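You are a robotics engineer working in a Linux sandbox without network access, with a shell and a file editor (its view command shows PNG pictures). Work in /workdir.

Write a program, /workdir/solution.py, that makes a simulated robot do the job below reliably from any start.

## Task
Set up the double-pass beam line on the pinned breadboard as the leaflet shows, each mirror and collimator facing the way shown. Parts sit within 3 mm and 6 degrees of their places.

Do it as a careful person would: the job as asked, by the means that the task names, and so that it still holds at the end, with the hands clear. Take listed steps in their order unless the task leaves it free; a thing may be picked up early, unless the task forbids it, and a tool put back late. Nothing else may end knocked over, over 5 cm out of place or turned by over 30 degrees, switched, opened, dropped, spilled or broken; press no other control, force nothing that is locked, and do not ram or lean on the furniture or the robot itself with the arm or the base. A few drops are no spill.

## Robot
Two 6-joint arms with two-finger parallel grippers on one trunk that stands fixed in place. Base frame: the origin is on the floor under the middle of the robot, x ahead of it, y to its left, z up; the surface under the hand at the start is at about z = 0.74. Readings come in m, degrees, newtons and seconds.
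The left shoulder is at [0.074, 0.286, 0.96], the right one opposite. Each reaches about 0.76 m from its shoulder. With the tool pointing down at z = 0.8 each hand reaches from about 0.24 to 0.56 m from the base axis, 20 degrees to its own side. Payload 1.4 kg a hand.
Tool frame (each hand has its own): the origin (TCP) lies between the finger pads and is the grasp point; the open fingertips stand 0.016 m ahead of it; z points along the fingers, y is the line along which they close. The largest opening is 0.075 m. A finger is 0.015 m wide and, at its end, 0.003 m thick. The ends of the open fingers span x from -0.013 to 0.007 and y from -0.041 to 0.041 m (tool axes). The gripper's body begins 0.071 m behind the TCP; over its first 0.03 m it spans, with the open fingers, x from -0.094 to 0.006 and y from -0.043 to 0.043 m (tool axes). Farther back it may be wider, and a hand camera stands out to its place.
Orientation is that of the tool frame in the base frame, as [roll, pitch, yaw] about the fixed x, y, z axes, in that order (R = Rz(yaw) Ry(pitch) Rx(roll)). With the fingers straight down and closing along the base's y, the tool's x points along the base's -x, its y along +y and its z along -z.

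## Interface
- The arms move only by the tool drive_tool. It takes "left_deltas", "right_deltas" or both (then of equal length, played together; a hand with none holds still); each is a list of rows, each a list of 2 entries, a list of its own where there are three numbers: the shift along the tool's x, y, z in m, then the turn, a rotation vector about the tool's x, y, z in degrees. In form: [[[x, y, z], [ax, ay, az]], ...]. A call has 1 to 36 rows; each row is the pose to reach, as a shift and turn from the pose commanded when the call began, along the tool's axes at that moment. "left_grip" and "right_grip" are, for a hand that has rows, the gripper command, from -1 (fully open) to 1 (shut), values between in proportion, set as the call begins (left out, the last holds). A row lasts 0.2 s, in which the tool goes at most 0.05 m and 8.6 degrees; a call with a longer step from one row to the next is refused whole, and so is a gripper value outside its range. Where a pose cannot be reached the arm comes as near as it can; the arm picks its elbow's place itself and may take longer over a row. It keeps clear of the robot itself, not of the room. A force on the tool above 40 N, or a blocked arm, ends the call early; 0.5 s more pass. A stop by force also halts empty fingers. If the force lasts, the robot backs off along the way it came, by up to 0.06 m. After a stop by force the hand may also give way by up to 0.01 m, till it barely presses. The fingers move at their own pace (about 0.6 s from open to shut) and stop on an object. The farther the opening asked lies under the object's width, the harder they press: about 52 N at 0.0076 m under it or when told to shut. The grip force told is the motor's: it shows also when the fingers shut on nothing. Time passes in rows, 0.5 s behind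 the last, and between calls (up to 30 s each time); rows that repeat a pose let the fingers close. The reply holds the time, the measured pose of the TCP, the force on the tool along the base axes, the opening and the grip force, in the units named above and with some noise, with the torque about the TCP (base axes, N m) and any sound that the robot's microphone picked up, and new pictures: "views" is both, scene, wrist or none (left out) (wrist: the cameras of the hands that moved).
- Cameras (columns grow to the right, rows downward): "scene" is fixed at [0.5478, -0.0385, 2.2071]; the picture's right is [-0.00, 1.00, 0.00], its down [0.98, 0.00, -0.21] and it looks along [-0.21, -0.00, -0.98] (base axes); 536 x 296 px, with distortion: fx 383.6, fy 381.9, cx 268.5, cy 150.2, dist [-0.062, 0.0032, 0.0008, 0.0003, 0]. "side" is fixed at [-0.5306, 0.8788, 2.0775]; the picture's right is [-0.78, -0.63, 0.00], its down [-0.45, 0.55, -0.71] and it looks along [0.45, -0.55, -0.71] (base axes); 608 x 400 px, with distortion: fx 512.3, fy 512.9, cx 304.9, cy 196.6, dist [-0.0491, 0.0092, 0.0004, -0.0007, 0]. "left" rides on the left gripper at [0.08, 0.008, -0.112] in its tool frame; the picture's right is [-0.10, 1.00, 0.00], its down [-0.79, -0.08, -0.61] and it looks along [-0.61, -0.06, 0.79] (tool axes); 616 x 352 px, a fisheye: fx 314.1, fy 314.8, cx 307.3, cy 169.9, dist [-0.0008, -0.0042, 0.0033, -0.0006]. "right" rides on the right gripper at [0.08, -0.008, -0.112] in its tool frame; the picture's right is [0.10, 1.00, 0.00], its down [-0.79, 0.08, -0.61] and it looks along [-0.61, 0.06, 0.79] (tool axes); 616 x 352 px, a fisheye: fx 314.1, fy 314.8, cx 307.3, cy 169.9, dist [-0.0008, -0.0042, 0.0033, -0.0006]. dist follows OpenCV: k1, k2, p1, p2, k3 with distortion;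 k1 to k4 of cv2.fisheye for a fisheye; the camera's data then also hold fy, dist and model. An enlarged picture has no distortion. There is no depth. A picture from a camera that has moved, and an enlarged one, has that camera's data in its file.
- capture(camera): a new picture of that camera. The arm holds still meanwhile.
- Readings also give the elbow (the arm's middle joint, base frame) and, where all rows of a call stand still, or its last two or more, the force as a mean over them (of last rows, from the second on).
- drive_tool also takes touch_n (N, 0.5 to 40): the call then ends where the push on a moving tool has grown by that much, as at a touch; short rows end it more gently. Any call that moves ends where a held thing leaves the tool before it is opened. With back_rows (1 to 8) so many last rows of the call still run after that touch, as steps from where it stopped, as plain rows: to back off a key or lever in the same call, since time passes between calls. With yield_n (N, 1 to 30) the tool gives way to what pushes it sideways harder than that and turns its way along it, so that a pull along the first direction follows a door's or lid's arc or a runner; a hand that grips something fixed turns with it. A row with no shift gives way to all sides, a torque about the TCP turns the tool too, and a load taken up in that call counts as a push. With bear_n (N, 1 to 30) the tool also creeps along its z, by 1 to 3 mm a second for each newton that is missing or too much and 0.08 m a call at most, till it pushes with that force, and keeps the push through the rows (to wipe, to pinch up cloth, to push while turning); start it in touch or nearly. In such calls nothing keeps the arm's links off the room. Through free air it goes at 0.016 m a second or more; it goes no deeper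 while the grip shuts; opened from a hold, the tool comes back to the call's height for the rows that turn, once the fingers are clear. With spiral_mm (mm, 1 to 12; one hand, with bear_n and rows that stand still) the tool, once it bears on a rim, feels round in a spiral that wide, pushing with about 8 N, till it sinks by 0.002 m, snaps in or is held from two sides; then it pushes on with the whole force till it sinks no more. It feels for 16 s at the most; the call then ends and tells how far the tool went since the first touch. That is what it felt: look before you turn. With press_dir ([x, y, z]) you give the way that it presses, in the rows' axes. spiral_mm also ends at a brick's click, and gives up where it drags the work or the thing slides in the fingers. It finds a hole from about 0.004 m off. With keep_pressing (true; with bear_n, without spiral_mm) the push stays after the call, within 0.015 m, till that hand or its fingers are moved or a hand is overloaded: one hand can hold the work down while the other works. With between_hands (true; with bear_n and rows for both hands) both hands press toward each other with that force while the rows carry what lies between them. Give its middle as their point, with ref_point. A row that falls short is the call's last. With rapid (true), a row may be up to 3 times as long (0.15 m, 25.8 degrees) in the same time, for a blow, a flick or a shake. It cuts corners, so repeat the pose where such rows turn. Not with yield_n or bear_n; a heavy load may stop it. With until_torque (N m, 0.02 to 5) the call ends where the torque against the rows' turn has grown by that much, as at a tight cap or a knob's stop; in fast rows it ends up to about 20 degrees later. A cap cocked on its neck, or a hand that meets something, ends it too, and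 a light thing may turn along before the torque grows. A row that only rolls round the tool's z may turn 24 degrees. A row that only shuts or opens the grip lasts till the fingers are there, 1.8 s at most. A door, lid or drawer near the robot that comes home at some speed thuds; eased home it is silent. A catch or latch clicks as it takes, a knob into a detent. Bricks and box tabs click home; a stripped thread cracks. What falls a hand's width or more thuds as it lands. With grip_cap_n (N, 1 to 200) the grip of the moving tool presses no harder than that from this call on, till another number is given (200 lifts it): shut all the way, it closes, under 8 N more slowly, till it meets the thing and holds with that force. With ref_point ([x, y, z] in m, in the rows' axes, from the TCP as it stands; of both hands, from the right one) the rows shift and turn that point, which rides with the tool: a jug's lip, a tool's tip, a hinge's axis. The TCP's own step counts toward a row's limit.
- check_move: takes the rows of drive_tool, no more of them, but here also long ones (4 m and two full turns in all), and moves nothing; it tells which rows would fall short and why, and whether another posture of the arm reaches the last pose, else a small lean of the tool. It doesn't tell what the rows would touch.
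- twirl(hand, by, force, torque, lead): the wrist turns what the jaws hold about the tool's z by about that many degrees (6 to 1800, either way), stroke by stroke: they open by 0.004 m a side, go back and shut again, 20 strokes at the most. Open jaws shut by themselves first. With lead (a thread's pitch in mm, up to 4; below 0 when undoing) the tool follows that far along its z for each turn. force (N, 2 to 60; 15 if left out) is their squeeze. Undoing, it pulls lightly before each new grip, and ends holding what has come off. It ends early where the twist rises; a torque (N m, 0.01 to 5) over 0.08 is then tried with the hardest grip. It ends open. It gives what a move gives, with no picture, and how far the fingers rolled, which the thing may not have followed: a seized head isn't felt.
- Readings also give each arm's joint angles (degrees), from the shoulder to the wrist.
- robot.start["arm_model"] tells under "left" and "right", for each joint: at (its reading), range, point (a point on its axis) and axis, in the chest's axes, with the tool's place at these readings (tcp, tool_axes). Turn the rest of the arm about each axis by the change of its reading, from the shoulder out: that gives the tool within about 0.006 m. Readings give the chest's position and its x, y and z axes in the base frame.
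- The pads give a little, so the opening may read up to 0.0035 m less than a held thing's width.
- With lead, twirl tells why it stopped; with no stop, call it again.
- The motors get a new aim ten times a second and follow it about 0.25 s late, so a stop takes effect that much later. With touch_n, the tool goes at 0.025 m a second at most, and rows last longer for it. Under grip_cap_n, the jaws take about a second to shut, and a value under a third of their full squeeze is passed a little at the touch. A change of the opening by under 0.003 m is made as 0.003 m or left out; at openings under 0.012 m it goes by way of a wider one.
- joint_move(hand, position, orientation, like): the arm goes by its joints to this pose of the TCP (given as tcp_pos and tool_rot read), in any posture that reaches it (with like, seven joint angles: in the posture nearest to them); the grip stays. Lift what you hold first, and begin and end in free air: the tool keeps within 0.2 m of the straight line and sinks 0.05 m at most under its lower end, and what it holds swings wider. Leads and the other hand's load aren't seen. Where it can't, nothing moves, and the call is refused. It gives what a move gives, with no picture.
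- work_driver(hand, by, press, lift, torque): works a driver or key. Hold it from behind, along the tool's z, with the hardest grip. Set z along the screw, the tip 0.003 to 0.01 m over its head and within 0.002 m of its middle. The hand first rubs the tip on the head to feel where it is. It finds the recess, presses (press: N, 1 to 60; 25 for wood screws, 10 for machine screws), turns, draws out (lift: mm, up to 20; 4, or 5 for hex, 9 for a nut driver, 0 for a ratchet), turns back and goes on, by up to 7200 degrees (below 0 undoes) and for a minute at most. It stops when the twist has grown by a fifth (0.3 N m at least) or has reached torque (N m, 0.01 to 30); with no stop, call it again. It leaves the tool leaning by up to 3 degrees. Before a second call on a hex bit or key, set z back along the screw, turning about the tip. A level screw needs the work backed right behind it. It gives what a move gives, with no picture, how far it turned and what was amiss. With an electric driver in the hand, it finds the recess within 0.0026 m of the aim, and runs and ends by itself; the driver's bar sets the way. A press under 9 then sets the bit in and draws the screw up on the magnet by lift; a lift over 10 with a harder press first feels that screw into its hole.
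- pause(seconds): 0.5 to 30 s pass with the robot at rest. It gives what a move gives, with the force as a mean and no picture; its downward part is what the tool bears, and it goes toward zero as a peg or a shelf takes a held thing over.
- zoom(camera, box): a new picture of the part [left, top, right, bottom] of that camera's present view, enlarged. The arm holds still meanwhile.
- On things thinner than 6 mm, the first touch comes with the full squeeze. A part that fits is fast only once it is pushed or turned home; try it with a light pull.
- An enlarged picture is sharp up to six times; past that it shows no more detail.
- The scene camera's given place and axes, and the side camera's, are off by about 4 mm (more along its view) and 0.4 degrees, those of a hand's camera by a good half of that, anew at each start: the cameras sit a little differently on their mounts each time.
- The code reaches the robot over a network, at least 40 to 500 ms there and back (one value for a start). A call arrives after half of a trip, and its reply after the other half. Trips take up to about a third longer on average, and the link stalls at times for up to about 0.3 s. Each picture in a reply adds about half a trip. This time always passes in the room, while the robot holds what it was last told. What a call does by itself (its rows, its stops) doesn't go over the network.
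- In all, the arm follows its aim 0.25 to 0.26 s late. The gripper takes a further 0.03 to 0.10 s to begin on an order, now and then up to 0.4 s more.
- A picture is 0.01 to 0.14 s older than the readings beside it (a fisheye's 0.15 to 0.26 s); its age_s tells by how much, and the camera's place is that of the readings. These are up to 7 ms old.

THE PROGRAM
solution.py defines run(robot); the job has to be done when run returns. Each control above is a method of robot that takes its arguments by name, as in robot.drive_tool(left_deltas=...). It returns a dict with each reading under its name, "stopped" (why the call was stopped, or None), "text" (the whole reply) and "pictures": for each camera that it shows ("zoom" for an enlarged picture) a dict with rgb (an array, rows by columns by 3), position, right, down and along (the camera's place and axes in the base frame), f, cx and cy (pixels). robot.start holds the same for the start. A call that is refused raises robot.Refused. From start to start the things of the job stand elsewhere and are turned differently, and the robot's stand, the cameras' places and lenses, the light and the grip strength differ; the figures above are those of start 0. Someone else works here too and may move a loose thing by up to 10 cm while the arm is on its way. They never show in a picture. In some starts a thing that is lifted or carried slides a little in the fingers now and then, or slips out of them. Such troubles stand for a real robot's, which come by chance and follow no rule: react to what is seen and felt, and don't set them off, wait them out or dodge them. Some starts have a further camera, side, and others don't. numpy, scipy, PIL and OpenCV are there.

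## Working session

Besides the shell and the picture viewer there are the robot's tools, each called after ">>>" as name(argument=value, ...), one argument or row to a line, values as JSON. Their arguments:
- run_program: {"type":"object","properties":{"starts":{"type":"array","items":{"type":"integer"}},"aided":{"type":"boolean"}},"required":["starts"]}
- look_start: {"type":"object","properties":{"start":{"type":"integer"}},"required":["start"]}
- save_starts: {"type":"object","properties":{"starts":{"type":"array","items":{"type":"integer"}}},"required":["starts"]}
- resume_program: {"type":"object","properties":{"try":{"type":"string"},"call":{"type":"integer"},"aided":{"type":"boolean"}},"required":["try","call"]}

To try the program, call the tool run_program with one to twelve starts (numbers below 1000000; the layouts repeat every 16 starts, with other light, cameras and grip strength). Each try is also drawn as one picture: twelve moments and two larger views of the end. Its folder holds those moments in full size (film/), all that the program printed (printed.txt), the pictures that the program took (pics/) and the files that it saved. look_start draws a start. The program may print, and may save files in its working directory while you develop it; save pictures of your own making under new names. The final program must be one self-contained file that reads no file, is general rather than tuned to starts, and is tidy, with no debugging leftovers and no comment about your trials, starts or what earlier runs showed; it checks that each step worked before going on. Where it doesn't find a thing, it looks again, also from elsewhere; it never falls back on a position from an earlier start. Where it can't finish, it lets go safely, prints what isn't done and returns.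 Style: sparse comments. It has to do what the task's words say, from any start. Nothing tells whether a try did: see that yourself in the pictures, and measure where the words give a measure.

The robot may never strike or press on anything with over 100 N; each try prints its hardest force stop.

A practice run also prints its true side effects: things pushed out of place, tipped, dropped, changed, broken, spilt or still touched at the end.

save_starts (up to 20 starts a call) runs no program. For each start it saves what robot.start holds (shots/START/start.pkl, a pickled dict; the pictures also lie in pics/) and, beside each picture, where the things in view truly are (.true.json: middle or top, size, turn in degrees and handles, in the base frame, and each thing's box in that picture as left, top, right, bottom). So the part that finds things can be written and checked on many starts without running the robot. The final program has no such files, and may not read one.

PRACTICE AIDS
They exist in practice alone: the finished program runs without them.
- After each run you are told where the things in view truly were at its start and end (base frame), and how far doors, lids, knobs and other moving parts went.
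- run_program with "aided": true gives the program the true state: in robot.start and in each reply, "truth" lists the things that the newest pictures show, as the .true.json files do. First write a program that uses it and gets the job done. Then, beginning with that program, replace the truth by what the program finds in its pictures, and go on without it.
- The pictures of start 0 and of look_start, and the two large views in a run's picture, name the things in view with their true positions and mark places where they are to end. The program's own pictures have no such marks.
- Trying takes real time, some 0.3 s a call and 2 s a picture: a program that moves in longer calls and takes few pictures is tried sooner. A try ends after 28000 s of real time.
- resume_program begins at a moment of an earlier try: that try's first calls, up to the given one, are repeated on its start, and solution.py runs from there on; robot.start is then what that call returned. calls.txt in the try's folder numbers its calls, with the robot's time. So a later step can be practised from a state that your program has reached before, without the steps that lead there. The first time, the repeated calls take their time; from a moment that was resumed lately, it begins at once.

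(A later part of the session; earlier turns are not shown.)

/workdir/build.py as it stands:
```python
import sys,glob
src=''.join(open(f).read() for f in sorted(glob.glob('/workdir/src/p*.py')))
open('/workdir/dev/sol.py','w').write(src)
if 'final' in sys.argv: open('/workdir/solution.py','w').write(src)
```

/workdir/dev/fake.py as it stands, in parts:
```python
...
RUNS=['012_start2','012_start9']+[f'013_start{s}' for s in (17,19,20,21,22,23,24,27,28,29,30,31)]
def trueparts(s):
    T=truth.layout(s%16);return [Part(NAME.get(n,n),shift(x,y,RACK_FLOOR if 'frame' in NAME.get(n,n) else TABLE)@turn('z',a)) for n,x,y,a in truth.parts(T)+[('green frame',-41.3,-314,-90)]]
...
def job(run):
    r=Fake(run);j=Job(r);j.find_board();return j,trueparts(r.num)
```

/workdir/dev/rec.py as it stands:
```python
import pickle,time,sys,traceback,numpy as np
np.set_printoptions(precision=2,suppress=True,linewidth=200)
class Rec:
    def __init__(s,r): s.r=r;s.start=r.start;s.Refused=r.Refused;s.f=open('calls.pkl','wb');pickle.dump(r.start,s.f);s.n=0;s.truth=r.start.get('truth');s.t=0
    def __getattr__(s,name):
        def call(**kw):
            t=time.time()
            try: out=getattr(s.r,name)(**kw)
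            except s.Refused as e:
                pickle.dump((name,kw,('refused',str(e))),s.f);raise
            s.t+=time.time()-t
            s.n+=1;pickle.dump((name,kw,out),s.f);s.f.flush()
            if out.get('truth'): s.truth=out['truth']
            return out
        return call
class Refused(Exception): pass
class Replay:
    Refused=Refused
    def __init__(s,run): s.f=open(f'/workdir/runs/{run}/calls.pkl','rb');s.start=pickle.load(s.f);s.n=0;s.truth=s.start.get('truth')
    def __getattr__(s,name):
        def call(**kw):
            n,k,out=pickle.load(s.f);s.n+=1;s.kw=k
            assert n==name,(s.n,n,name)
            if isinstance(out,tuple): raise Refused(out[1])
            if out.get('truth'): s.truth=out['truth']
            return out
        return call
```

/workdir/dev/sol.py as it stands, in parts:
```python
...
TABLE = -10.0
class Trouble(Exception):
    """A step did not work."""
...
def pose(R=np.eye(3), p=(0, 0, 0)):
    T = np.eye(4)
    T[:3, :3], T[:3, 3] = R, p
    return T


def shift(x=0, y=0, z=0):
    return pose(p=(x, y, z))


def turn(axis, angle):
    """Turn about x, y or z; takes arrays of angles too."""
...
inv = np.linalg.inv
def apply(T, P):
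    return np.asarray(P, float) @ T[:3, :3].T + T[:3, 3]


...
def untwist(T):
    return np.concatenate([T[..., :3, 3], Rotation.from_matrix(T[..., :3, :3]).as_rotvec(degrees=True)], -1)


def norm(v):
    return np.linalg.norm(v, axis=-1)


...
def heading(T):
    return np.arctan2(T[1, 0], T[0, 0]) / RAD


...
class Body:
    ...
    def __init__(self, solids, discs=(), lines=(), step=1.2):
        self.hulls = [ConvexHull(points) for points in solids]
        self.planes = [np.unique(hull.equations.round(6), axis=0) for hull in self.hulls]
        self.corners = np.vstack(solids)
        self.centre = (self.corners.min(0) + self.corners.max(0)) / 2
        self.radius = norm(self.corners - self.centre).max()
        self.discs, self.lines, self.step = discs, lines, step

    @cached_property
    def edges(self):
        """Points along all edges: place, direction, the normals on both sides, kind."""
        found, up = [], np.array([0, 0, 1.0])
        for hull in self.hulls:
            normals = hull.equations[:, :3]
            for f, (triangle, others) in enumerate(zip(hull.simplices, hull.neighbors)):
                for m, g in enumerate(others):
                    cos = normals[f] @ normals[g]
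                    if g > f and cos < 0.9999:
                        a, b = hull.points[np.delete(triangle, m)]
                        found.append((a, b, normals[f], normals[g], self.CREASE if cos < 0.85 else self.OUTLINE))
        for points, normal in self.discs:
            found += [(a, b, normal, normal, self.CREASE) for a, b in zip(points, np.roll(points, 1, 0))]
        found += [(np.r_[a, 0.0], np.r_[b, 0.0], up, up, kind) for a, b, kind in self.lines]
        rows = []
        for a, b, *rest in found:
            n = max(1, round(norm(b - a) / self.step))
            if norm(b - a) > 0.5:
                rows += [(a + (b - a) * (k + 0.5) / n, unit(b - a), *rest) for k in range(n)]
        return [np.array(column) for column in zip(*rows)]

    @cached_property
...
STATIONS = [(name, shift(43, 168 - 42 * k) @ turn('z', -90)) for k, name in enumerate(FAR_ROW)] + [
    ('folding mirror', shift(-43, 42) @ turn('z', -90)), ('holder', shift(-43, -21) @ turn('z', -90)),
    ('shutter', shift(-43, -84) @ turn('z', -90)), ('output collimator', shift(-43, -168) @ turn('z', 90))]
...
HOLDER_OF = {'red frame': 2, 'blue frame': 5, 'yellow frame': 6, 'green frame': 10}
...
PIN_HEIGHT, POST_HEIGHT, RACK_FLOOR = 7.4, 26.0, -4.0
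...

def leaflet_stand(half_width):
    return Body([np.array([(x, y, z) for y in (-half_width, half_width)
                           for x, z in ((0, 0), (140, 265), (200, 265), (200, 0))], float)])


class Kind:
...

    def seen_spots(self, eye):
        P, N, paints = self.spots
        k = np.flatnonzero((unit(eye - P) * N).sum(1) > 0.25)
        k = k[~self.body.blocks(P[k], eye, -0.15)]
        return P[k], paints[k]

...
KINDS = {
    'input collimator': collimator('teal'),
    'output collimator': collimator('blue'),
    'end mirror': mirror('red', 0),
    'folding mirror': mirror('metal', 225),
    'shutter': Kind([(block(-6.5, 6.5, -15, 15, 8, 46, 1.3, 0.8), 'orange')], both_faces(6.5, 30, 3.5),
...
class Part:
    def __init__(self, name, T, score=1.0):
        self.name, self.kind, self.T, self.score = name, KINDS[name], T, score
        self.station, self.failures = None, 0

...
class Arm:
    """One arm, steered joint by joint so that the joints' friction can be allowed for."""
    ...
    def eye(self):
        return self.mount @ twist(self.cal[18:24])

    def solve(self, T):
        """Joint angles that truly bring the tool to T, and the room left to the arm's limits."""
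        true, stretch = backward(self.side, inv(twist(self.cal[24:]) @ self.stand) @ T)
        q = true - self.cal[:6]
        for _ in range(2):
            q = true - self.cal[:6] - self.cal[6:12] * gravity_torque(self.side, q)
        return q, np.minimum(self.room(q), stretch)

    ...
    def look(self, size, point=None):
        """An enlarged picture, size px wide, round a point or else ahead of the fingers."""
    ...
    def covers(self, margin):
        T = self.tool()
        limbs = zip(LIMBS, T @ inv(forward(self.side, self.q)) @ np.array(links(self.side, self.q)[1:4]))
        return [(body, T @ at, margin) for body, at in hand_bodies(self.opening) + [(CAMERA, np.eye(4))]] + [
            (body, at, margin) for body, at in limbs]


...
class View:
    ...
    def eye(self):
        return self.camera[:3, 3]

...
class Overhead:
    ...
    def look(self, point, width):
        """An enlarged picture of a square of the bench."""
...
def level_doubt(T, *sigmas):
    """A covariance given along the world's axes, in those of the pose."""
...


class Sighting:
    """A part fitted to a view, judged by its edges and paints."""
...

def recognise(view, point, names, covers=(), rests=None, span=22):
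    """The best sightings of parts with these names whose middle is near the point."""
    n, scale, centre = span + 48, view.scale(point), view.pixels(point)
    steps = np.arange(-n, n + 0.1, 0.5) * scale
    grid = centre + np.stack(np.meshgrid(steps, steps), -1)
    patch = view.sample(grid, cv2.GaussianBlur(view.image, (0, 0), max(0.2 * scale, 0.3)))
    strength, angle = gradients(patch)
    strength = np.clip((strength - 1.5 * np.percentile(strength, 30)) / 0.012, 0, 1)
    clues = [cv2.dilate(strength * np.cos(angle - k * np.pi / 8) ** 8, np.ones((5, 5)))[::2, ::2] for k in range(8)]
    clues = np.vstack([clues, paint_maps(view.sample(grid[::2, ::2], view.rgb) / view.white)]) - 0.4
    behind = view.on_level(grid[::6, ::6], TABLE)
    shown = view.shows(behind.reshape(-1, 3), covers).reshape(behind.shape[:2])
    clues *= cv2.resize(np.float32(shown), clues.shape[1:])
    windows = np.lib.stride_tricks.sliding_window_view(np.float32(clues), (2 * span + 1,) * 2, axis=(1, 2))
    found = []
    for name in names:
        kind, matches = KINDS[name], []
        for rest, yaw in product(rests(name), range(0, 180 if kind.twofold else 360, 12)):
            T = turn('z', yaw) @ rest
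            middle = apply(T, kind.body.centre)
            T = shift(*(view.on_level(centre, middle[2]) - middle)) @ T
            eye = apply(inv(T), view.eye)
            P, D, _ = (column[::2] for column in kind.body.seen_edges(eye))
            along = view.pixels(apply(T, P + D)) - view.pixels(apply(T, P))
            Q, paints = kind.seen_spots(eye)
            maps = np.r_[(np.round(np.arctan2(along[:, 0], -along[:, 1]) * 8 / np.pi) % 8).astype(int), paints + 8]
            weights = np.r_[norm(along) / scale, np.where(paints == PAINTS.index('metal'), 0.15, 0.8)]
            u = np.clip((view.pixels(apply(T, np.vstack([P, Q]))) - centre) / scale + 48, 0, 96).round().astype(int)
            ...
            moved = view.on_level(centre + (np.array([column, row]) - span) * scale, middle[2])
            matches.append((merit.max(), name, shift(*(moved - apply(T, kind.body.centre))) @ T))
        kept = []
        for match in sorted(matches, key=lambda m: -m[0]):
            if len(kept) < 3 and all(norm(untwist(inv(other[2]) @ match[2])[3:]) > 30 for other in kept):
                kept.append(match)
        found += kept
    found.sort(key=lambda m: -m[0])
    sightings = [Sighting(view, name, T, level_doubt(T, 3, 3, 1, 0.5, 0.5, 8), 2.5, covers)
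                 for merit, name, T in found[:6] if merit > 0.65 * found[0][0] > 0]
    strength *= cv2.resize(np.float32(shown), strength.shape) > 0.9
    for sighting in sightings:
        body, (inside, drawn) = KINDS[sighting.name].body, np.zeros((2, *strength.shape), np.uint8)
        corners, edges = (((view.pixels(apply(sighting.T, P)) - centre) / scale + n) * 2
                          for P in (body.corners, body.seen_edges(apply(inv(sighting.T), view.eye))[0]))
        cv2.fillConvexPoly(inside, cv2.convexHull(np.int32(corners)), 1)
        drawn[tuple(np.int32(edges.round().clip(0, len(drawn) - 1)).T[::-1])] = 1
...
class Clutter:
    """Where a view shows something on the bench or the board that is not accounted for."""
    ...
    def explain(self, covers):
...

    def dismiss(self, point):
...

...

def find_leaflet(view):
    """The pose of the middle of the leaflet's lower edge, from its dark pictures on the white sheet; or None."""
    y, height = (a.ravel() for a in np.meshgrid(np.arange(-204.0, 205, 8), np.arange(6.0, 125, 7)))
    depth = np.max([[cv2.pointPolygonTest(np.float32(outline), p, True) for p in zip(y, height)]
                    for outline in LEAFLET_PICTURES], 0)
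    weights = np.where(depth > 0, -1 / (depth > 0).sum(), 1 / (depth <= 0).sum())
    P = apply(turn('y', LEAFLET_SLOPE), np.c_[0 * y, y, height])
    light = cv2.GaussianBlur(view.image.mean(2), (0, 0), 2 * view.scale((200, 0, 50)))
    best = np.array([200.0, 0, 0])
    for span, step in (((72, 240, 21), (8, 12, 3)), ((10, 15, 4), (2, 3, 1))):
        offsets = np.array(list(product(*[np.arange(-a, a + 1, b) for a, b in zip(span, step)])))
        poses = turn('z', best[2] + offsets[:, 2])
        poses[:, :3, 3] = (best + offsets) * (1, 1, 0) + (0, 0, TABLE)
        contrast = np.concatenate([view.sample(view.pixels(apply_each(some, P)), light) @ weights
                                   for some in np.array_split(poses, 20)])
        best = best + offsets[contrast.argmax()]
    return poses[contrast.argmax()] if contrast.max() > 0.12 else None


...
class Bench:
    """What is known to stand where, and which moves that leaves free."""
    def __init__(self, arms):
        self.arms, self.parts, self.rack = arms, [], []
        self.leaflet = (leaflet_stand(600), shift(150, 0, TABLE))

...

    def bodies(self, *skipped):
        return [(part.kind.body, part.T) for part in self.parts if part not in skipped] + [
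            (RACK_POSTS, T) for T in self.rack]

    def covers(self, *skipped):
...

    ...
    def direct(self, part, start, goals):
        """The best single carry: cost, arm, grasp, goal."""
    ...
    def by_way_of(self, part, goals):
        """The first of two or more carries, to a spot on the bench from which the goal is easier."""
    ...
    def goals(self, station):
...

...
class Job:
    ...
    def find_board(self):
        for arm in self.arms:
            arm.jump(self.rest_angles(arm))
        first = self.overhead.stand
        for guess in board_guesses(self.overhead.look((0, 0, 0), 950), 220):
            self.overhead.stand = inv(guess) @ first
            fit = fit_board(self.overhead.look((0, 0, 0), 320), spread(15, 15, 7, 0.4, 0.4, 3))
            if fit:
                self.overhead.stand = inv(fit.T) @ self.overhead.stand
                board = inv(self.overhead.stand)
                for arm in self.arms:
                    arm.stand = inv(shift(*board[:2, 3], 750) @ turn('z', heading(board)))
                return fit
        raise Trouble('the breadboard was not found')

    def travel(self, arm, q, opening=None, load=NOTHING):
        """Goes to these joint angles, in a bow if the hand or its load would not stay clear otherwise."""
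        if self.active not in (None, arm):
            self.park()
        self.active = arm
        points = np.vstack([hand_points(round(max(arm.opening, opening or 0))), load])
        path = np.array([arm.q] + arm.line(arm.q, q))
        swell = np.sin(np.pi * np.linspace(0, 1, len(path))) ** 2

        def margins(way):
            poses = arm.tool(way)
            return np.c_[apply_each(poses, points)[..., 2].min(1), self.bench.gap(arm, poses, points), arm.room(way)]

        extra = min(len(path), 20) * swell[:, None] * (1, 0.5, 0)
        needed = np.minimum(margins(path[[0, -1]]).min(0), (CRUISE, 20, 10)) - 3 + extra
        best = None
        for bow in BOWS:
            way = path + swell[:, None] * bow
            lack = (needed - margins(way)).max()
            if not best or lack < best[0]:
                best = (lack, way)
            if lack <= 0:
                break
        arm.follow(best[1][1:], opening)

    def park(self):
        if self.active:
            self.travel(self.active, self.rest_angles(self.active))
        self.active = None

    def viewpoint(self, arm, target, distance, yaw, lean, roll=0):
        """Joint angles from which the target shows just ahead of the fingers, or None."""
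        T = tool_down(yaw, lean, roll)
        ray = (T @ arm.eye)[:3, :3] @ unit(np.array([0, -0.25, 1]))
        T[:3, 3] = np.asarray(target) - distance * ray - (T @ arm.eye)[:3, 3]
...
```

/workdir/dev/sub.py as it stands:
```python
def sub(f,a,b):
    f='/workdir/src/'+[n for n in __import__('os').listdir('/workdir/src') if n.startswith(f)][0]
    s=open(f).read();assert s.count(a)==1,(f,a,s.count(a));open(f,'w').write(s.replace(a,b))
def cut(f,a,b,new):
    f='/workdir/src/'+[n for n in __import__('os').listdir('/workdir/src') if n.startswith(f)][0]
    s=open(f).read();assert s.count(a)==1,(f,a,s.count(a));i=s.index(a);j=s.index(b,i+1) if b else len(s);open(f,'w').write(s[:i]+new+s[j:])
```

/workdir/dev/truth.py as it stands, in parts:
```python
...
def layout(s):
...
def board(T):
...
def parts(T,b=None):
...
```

View /workdir/v.png

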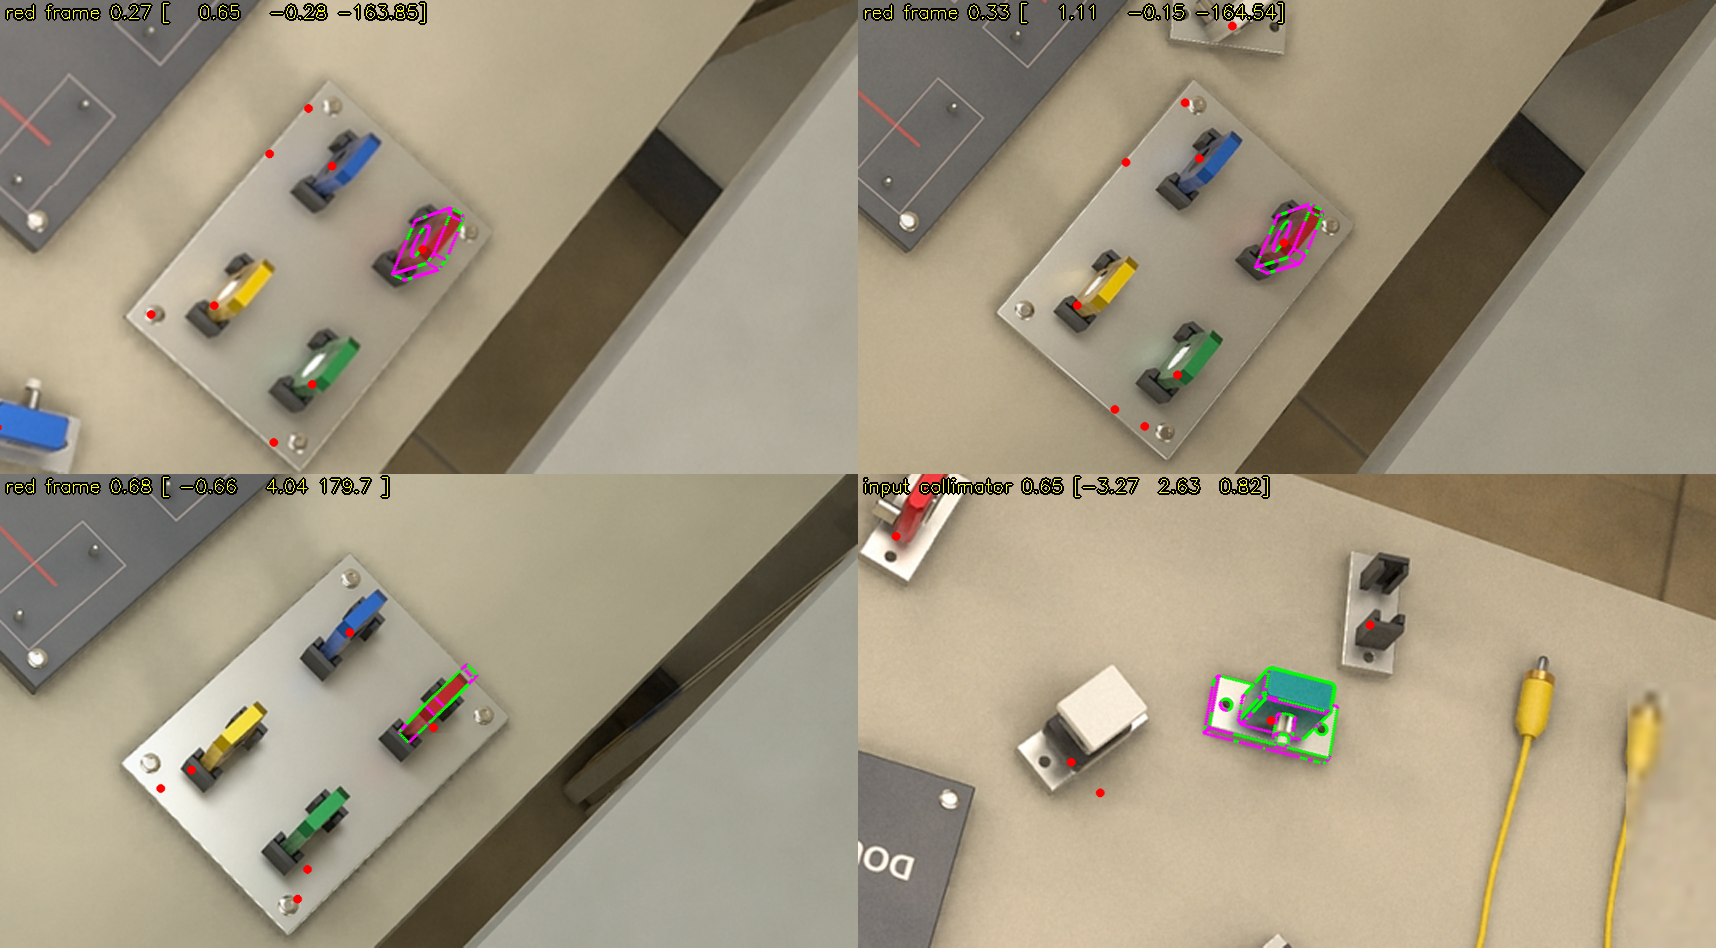

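```bash
cd /workdir/dev; python3 - <<'E'
from sub import *
sub('p4b','''def recognise(view, point, names, covers=(), rests=None, span=22):
    """The best sightings of parts with these names whose middle is near the point."""''','''def recognise(view, point, stances, covers=(), span=22):
    """The best sightings of parts whose middle is near the point; stances tells for each name how it may stand."""''')
sub('p4b',"""    for name in names:
        kind, matches = KINDS[name], []
        for rest, yaw in product(rests(name), range(0, 180 if kind.twofold else 360, 12)):
            T = turn('z', yaw) @ rest
""","""    for name, poses in stances.items():
        kind, matches = KINDS[name], []
        for T in poses:
""")
sub('p4b',"level_doubt(T, 3, 3, 1, 0.5, 0.5, 8), 2.5, covers)","level_doubt(T, 3, 3, *slack, 8), 2.5, covers)")
sub('p4b',"""    sightings = [Sighting(""","""    slack = (3, 4, 4) if on_board(point, 20) else (1, 0.5, 0.5)
    sightings = [Sighting(""")
sub('p2',"""def leaflet_stand(half_width):""",'''def on_board(point, margin=0):
    return abs(point[0]) < 79 + margin and abs(point[1]) < 194 + margin


def leaflet_stand(half_width):''')
sub('p2',"""    def seen_spots(self, eye):""",'''    @cached_property
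    def rests(self):
        """The poses in which it can lie on a level top, upright first."""
        corners = self.body.corners
        centre = np.average([hull.points.mean(0) for hull in self.body.hulls], 0, [h.volume for h in self.body.hulls])
        found = [np.eye(4)]
        for plane in np.unique(ConvexHull(corners).equations.round(3), axis=0):
            T = shift(z=-plane[3]) @ pose(Rotation.align_vectors([(0, 0, -1)], [plane[:3]])[0].as_matrix())
            P = apply(T, corners)
            edges = ConvexHull(P[P[:, 2] < 0.4, :2]).equations
            if (edges @ np.r_[apply(T, centre)[:2], 1]).max() < -1 and all(T[2, :3] @ o[2, :3] < 0.97 for o in found):
                found.append(T)
        return found

    def seen_spots(self, eye):''')
sub('p5',"""    def bodies(self, *skipped):""","""    def missing(self):
        names = [name for name, _ in STATIONS]
        for part in self.parts:
            names.remove(part.name)
        return sorted(set(names))

    def stances(self, name, point, tipped):
        \"\"\"How a part may stand or lie near a point.\"\"\"
        kind, level = KINDS[name], shift(z=2 if on_board(point, 5) else TABLE)
        if name in HOLDER_OF:
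            poses = [shift(z=8 if on_board(point) else RACK_FLOOR) @ turn('z', -90)]
        else:
            poses = list(level @ turn('z', np.arange(0, 180 if kind.twofold else 360, 12)))
        if tipped:
            poses += [T for rest in kind.rests for T in level @ turn('z', np.arange(0, 360, 12)) @ rest]
        return poses

    def bodies(self, *skipped):""")
sub('p6',"""                return fit
        raise Trouble('the breadboard was not found')
""","""                return fit
        raise Trouble('the breadboard was not found')

    def search(self, view, closer, least, tipped):
        \"\"\"Adds the missing parts that show in a view, taking a closer look at each candidate.\"\"\"
        bench = self.bench
        clutter = Clutter(view, bench.covers() + [(*bench.leaflet, 0)])
        while bench.missing() and (point := clutter.spot(least)) is not None:
            stances = {name: bench.stances(name, point, tipped) for name in bench.missing()}
            best = recognise(closer(point), point, stances, bench.covers())[:1]
            if best and best[0].score > (0.5 if tipped else 0.45):
                bench.add(Part(best[0].name, best[0].T))
                clutter.explain(bench.covers())
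            else:
                clutter.dismiss(point)

    def survey(self, near=(0, 0, 0)):
        \"\"\"Looks for all parts whose place is not known: from above, then with the hands' cameras.\"\"\"
        self.park()
        tiles = sorted(product((-130, 130), (-240, 20, 280), [0]), key=lambda tile: norm(np.subtract(tile, near)))
        for (least, tipped), tile in product(((0.25, False), (0.12, True)), tiles):
            if self.bench.missing():
                self.search(self.overhead.look(tile, 460), lambda point: self.overhead.look(point, 190), least, tipped)
        spots = sorted(product((-180, -60, 60, 170), range(-290, 351, 128), [0]), key=lambda s: norm(np.subtract(s, near)))
        for spot in spots:
            if self.bench.missing() and (view := self.look_at(spot, 330, 280)):
                self.search(view, lambda point: view, 0.15, True)

    def look_at(self, point, distance, size):
        \"\"\"A picture of a point from whichever hand gets there, or None.\"\"\"
        arms = self.arms[::-1] if point[1] > 0 else self.arms
        for further, arm, lean, yaw in product((0, 60, 120), arms, (0, 15, -15, 30, 45), (0, -30, 30)):
            q = self.viewpoint(arm, point, distance + further, yaw, lean)
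            if q is not None:
                self.travel(arm, q, opening=0)
                return arm.look(size, point)
""")
sub('p5',"""    def missing(self):""","""    def add(self, part):
        self.parts.append(part)
        racked = part.name in HOLDER_OF and part.T[2, 2] > 0.95 and abs(part.T[2, 3] - RACK_FLOOR) < 3
        if racked and part.name not in self.rack:
            self.rack[part.name] = part.T

    def missing(self):""")
sub('p5',"self.rack = arms, [], []","self.rack = arms, [], {}")
sub('p5',"for T in self.rack]","for T in self.rack.values()]")
sub('p4b',"def find_leaflet","def locate_leaflet")
E
python3 ../build.py
cat > t14.py <<'E'
from fake import *
import sys
W={}
for run in RUNS[int(sys.argv[1])::2]:
    j,P=job(run);t=time.time();L=locate_leaflet(j.overhead.look((220,-20,60),560));j.bench.leaflet=(leaflet_stand(215),L);j.look_at=lambda *a:None;j.survey();E=[]
    for s in j.bench.parts:
        p=min((p for p in P if p.name==s.name),key=lambda p:norm(p.T[:3,3]-s.T[:3,3]));d=untwist(inv(p.T)@s.T);E.append((norm(d[:2]),abs((d[5]+90)%180-90 if p.kind.twofold else d[5])))
    print(run[9:],j.bench.missing(),np.max(E,0),round(time.time()-t),end='; ',flush=True);W[j.overhead.robot.num%16]=L
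pickle.dump(W,open(f'leaf{sys.argv[1]}.pkl','wb'))
if sys.argv[1]=='0': print({n:[T[2,:3].round(1).tolist() for T in k.rests] for n,k in KINDS.items() if n in('end mirror','iris','holder','red frame','input collimator')})
E
export OMP_NUM_THREADS=1 OPENBLAS_NUM_THREADS=1; time (timeout 560 python3 t14.py 0 > /tmp/a 2>&1 & timeout 560 python3 t14.py 1 > /tmp/b 2>&1; wait); tail -c 1300 /tmp/a /tmp/b
```

```text
==> /tmp/a <==
2 [] [2.33 3.24] 12; 17 [] [2.18 2.65] 13; 20 [] [4.25 4.99] 9; 22 [] [566.48  95.26] 24; 24 [] [3.3  2.44] 11; 28 [] [3.52 1.33] 14; 30 [] [1.9  1.87] 8; {'input collimator': [[0.0, 0.0, 1.0], [1.0, 0.0, 0.3], [0.8, 0.5, -0.3], [0.8, -0.5, -0.3], [0.7, 0.0, -0.7], [0.0, 1.0, -0.3], [-0.0, 0.0, -1.0], [0.0, -1.0, -0.3], [-1.0, 0.0, -0.1]], 'end mirror': [[0.0, 0.0, 1.0], [1.0, 0.0, -0.2], [0.0, 0.9, -0.3], [-0.0, 0.0, -1.0], [0.0, -0.9, -0.3], [-1.0, 0.1, 0.1]], 'iris': [[0.0, 0.0, 1.0], [1.0, 0.0, -0.2], [0.0, 0.9, -0.4], [-0.0, 0.0, -1.0], [0.0, -0.9, -0.4], [-1.0, 0.0, -0.2]], 'holder': [[0.0, 0.0, 1.0], [1.0, 0.0, -0.2], [0.0, 0.9, -0.3], [-0.0, 0.0, -1.0], [0.0, -0.9, -0.3], [-1.0, 0.0, -0.2]], 'red frame': [[0.0, 0.0, 1.0], [1.0, 0.0, 0.0], [0.0, 1.0, 0.0], [-0.0, 0.0, -1.0], [0.0, -1.0, 0.0], [-1.0, 0.0, 0.0]]}

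==> /tmp/b <==
9 [] [1.97 1.44] 13; 19 [] [3.38 2.17] 9; 21 [] [3.06 5.49] 14; 23 [] [2.11 2.15] 13; 27 [] [3.17 1.61] 11; 29 [] [2.12 2.19] 16; 31 [] [433.29  85.06] 9; 
real	1m34.577s
user	2m53.429s
sys	0m2.012s
```

```bash
cd /workdir/dev; python3 - <<'E'
from sub import *
cut('p6',"    def search(self","    def look_at",'''    def search(self, view, closer, fallen):
        """Adds the missing parts that show in a view, taking a closer look at each candidate."""
        bench = self.bench
        clutter = Clutter(view, bench.covers() + [(*bench.leaflet, 0)])
        while (point := clutter.spot(0.12 if fallen else 0.25)) is not None:
            doubtful = [part for part in bench.parts if part.score < 0.58 and not fallen]
            stances = {name: bench.stances(name, point, fallen) for name in bench.missing() + [p.name for p in doubtful]}
            if not stances:
                return
            if fallen or not on_board(point):
                for best in recognise(closer(point), point, stances, bench.covers())[:1]:
                    rival = None if best.name in bench.missing() else min(
                        (part for part in doubtful if part.name == best.name), key=lambda part: part.score)
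                    if best.score > (rival.score if rival else 0.5 if fallen else 0.44):
                        bench.add(Part(best.name, best.T, best.score), rival)
                        clutter.explain(bench.covers())
                        break
                else:
                    clutter.dismiss(point)
            else:
                clutter.dismiss(point)

    def survey(self, near=(0, 0, 0)):
        """Looks for all parts whose place is not known: from above, then with the hands' cameras."""
        def nearest_first(xs, ys):
            return sorted(product(xs, ys, [0]), key=lambda point: norm(np.subtract(point, near)))

        self.park()
        for fallen, tile in product((False, True), nearest_first((-130, 130), (-240, 20, 280))):
            if self.bench.missing() or not fallen:
                self.search(self.overhead.look(tile, 460), lambda point: self.overhead.look(point, 190), fallen)
        for spot in nearest_first((-180, -60, 60, 170), range(-290, 351, 128)):
            if self.bench.missing() and (view := self.look_at(spot, 330, 280)):
                self.search(view, lambda point: view, True)

''')
cut('p6',"            if fallen or not on_board(point):","    def survey",'''            found = recognise(closer(point), point, stances, bench.covers()) if fallen or not on_board(point) else []
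            if found and bench.add(Part(found[0].name, found[0].T, found[0].score), 0.5 if fallen else 0.44):
                clutter.explain(bench.covers())
            else:
                clutter.dismiss(point)

''')
cut('p5',"    def add(self, part):","    def missing",'''    def add(self, part, least):
        """Notes a part if it was seen clearly enough, and more clearly than one too many of its kind."""
        if part.score < least:
            return False
        if part.name not in self.missing():
            rival = min((other for other in self.parts if other.name == part.name), key=lambda other: other.score)
            if rival.score > part.score:
                return False
            self.parts.remove(rival)
        self.parts.append(part)
        self.note_slot(part)
        return True

    def note_slot(self, part):
        if part.name in HOLDER_OF and part.T[2, 2] > 0.95 and abs(part.T[2, 3] - RACK_FLOOR) < 3 and not part.handled:
            self.rack[part.name] = shift(*part.T[:2, 3], RACK_FLOOR) @ turn('z', 90)

''')
sub('p2',"self.station, self.failures = None, 0","self.station, self.handled, self.failures = None, False, 0")
E
python3 ../build.py
cat > t6.py <<'E'
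from fake import *
import sys
LEAF={**pickle.load(open('leaf0.pkl','rb')),**pickle.load(open('leaf1.pkl','rb')),0:shift(185,-20,TABLE),10:shift(185,-20,TABLE)}
def world(s):
    class R: start=pickle.load(open(f'../shots/{s}/start.pkl','rb'))
    b=truth.board(truth.layout(s));arms=[Arm(R,n,shift(*-b)) for n in('right','left')];w=Bench(arms)
    for p in trueparts(s): w.add(p,0)
    w.leaflet=(leaflet_stand(215),LEAF[s]);return w,b
def desc(w,part,o):
    c,arm,k,goal=o;G=part.kind.grasps;T=goal@G[0][k]
    return f"{arm.name[0]} c{c:.1f} lean{np.degrees(np.arcsin(-T[2,0])):.0f} w{G[1][k]:.0f} room{arm.solve(part.T@G[0][k])[1]:.0f}/{arm.solve(T)[1]:.0f}"
if __name__=='__main__':
  for s in map(int,sys.argv[1:]):
    w,b=world(s);t=time.time();n=0;out=[]
    for group in (range(9),range(9,13),range(13,17)):
        todo=list(group)
        while todo:
            O=[(w.direct(p,p.T,w.goals(k)),p,k) for k in todo for p in w.parts if p.name==STATIONS[k][0] and p.station is None];D=[o for o in O if o[0]]
            n+=1
            if D:
                o,p,k=min(D,key=lambda o:o[0][0])
                if o[0]>5: out.append(f'{p.name}>{k} '+desc(w,p,o))
                p.T=o[3];p.station=k;todo.remove(k);continue
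            for _,p,k in O:
                o=w.by_way_of(p,w.goals(k))
                if o and p.failures<3: out.append(f'VIA {p.name[:8]} {o[1].name[0]}{o[0]:.0f}');p.T=o[3];p.failures+=1;break
            else: out.append('STUCK '+str([(p.name,k,(p.T[:2,3]+b[:2]).round().tolist(),round(heading(p.T))) for _,p,k in O]));break
    print(s,b[:2].round(),n,'carries',round(time.time()-t),'s','; '.join(out),flush=True)
E
export OMP_NUM_THREADS=1 OPENBLAS_NUM_THREADS=1; time (timeout 560 python3 t14.py 0 > /tmp/a 2>&1 & timeout 560 python3 t14.py 1 > /tmp/b 2>&1; wait); cut -c1-260 /tmp/a /tmp/b;  (timeout 400 python3 t6.py 0 1 2 3 4 5 6 7 > /tmp/a 2>&1 & timeout 400 python3 t6.py 8 9 10 11 12 13 14 15 > /tmp/b 2>&1; wait); cut -c1-400 /tmp/a /tmp/b
```

```text
2 [] [2.33 3.24] 19; 17 [] [2.18 2.65] 20; 20 [] [4.25 4.99] 22; 22 [] [61.56  2.44] 28; 24 [] [3.3  2.44] 12; 28 [] [3.52 1.33] 19; 30 [] [1.9  1.87] 16; {'input collimator': [[0.0, 0.0, 1.0], [1.0, 0.0, 0.3], [0.8, 0.5, -0.3], [0.8, -0.5, -0.3], [0.7, 0.0, -
9 [] [1.97 1.44] 14; 19 [] [3.38 2.17] 22; 21 [] [3.06 5.49] 22; 23 [] [2.11 2.15] 20; 27 [] [3.17 1.61] 22; 29 [] [2.12 2.19] 19; 31 [] [2.69 1.03] 14; 
0 [458. -60.] 19 carries 24 s VIA iris l4; VIA end mirr l2
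1 [508.  40.] 19 carries 4 s VIA input co r3; VIA end mirr l2
2 [558. -10.] 19 carries 3 s VIA input co l3; VIA end mirr l3
3 [ 458. -110.] 17 carries 2 s 
4 [508. -60.] 18 carries 4 s VIA holder l2
5 [558. -60.] 21 carries 5 s VIA input co l3; VIA holder l2; VIA iris l2; VIA end mirr l3; STUCK [('holder', 10, [751.0, 181.0], 60)]
6 [608. -60.] 21 carries 8 s VIA splitter r21; VIA splitter l21; VIA splitter r21; VIA end mirr l5; STUCK [('isolator', 1, [727.0, 93.0], 106), ('splitter', 3, [423.0, -40.0], 68)]; VIA shutter l2
7 [ 458. -110.] 17 carries 3 s 
8 [558.  40.] 20 carries 22 s VIA input co l1; VIA end mirr l4; STUCK [('output collimator', 12, [682.0, -98.0], -23)]; VIA red fram r2
9 [558. -60.] 20 carries 4 s VIA modulato r4; VIA holder l2; VIA end mirr l3; STUCK [('input collimator', 0, [761.0, 211.0], 162)]
10 [408.  40.] 18 carries 5 s VIA end mirr l3
11 [508.  90.] 19 carries 5 s VIA end mirr l3; VIA red fram r2
12 [458. -60.] 17 carries 3 s 
13 [ 508. -110.] 18 carries 3 s VIA end mirr l2
14 [ 458. -110.] 18 carries 3 s VIA end mirr l2
15 [508. -10.] 17 carries 3 s STUCK [('input collimator', 0, [716.0, 211.0], -58)]
real	2m19.096s
user	4m22.541s
sys	0m1.829s
```

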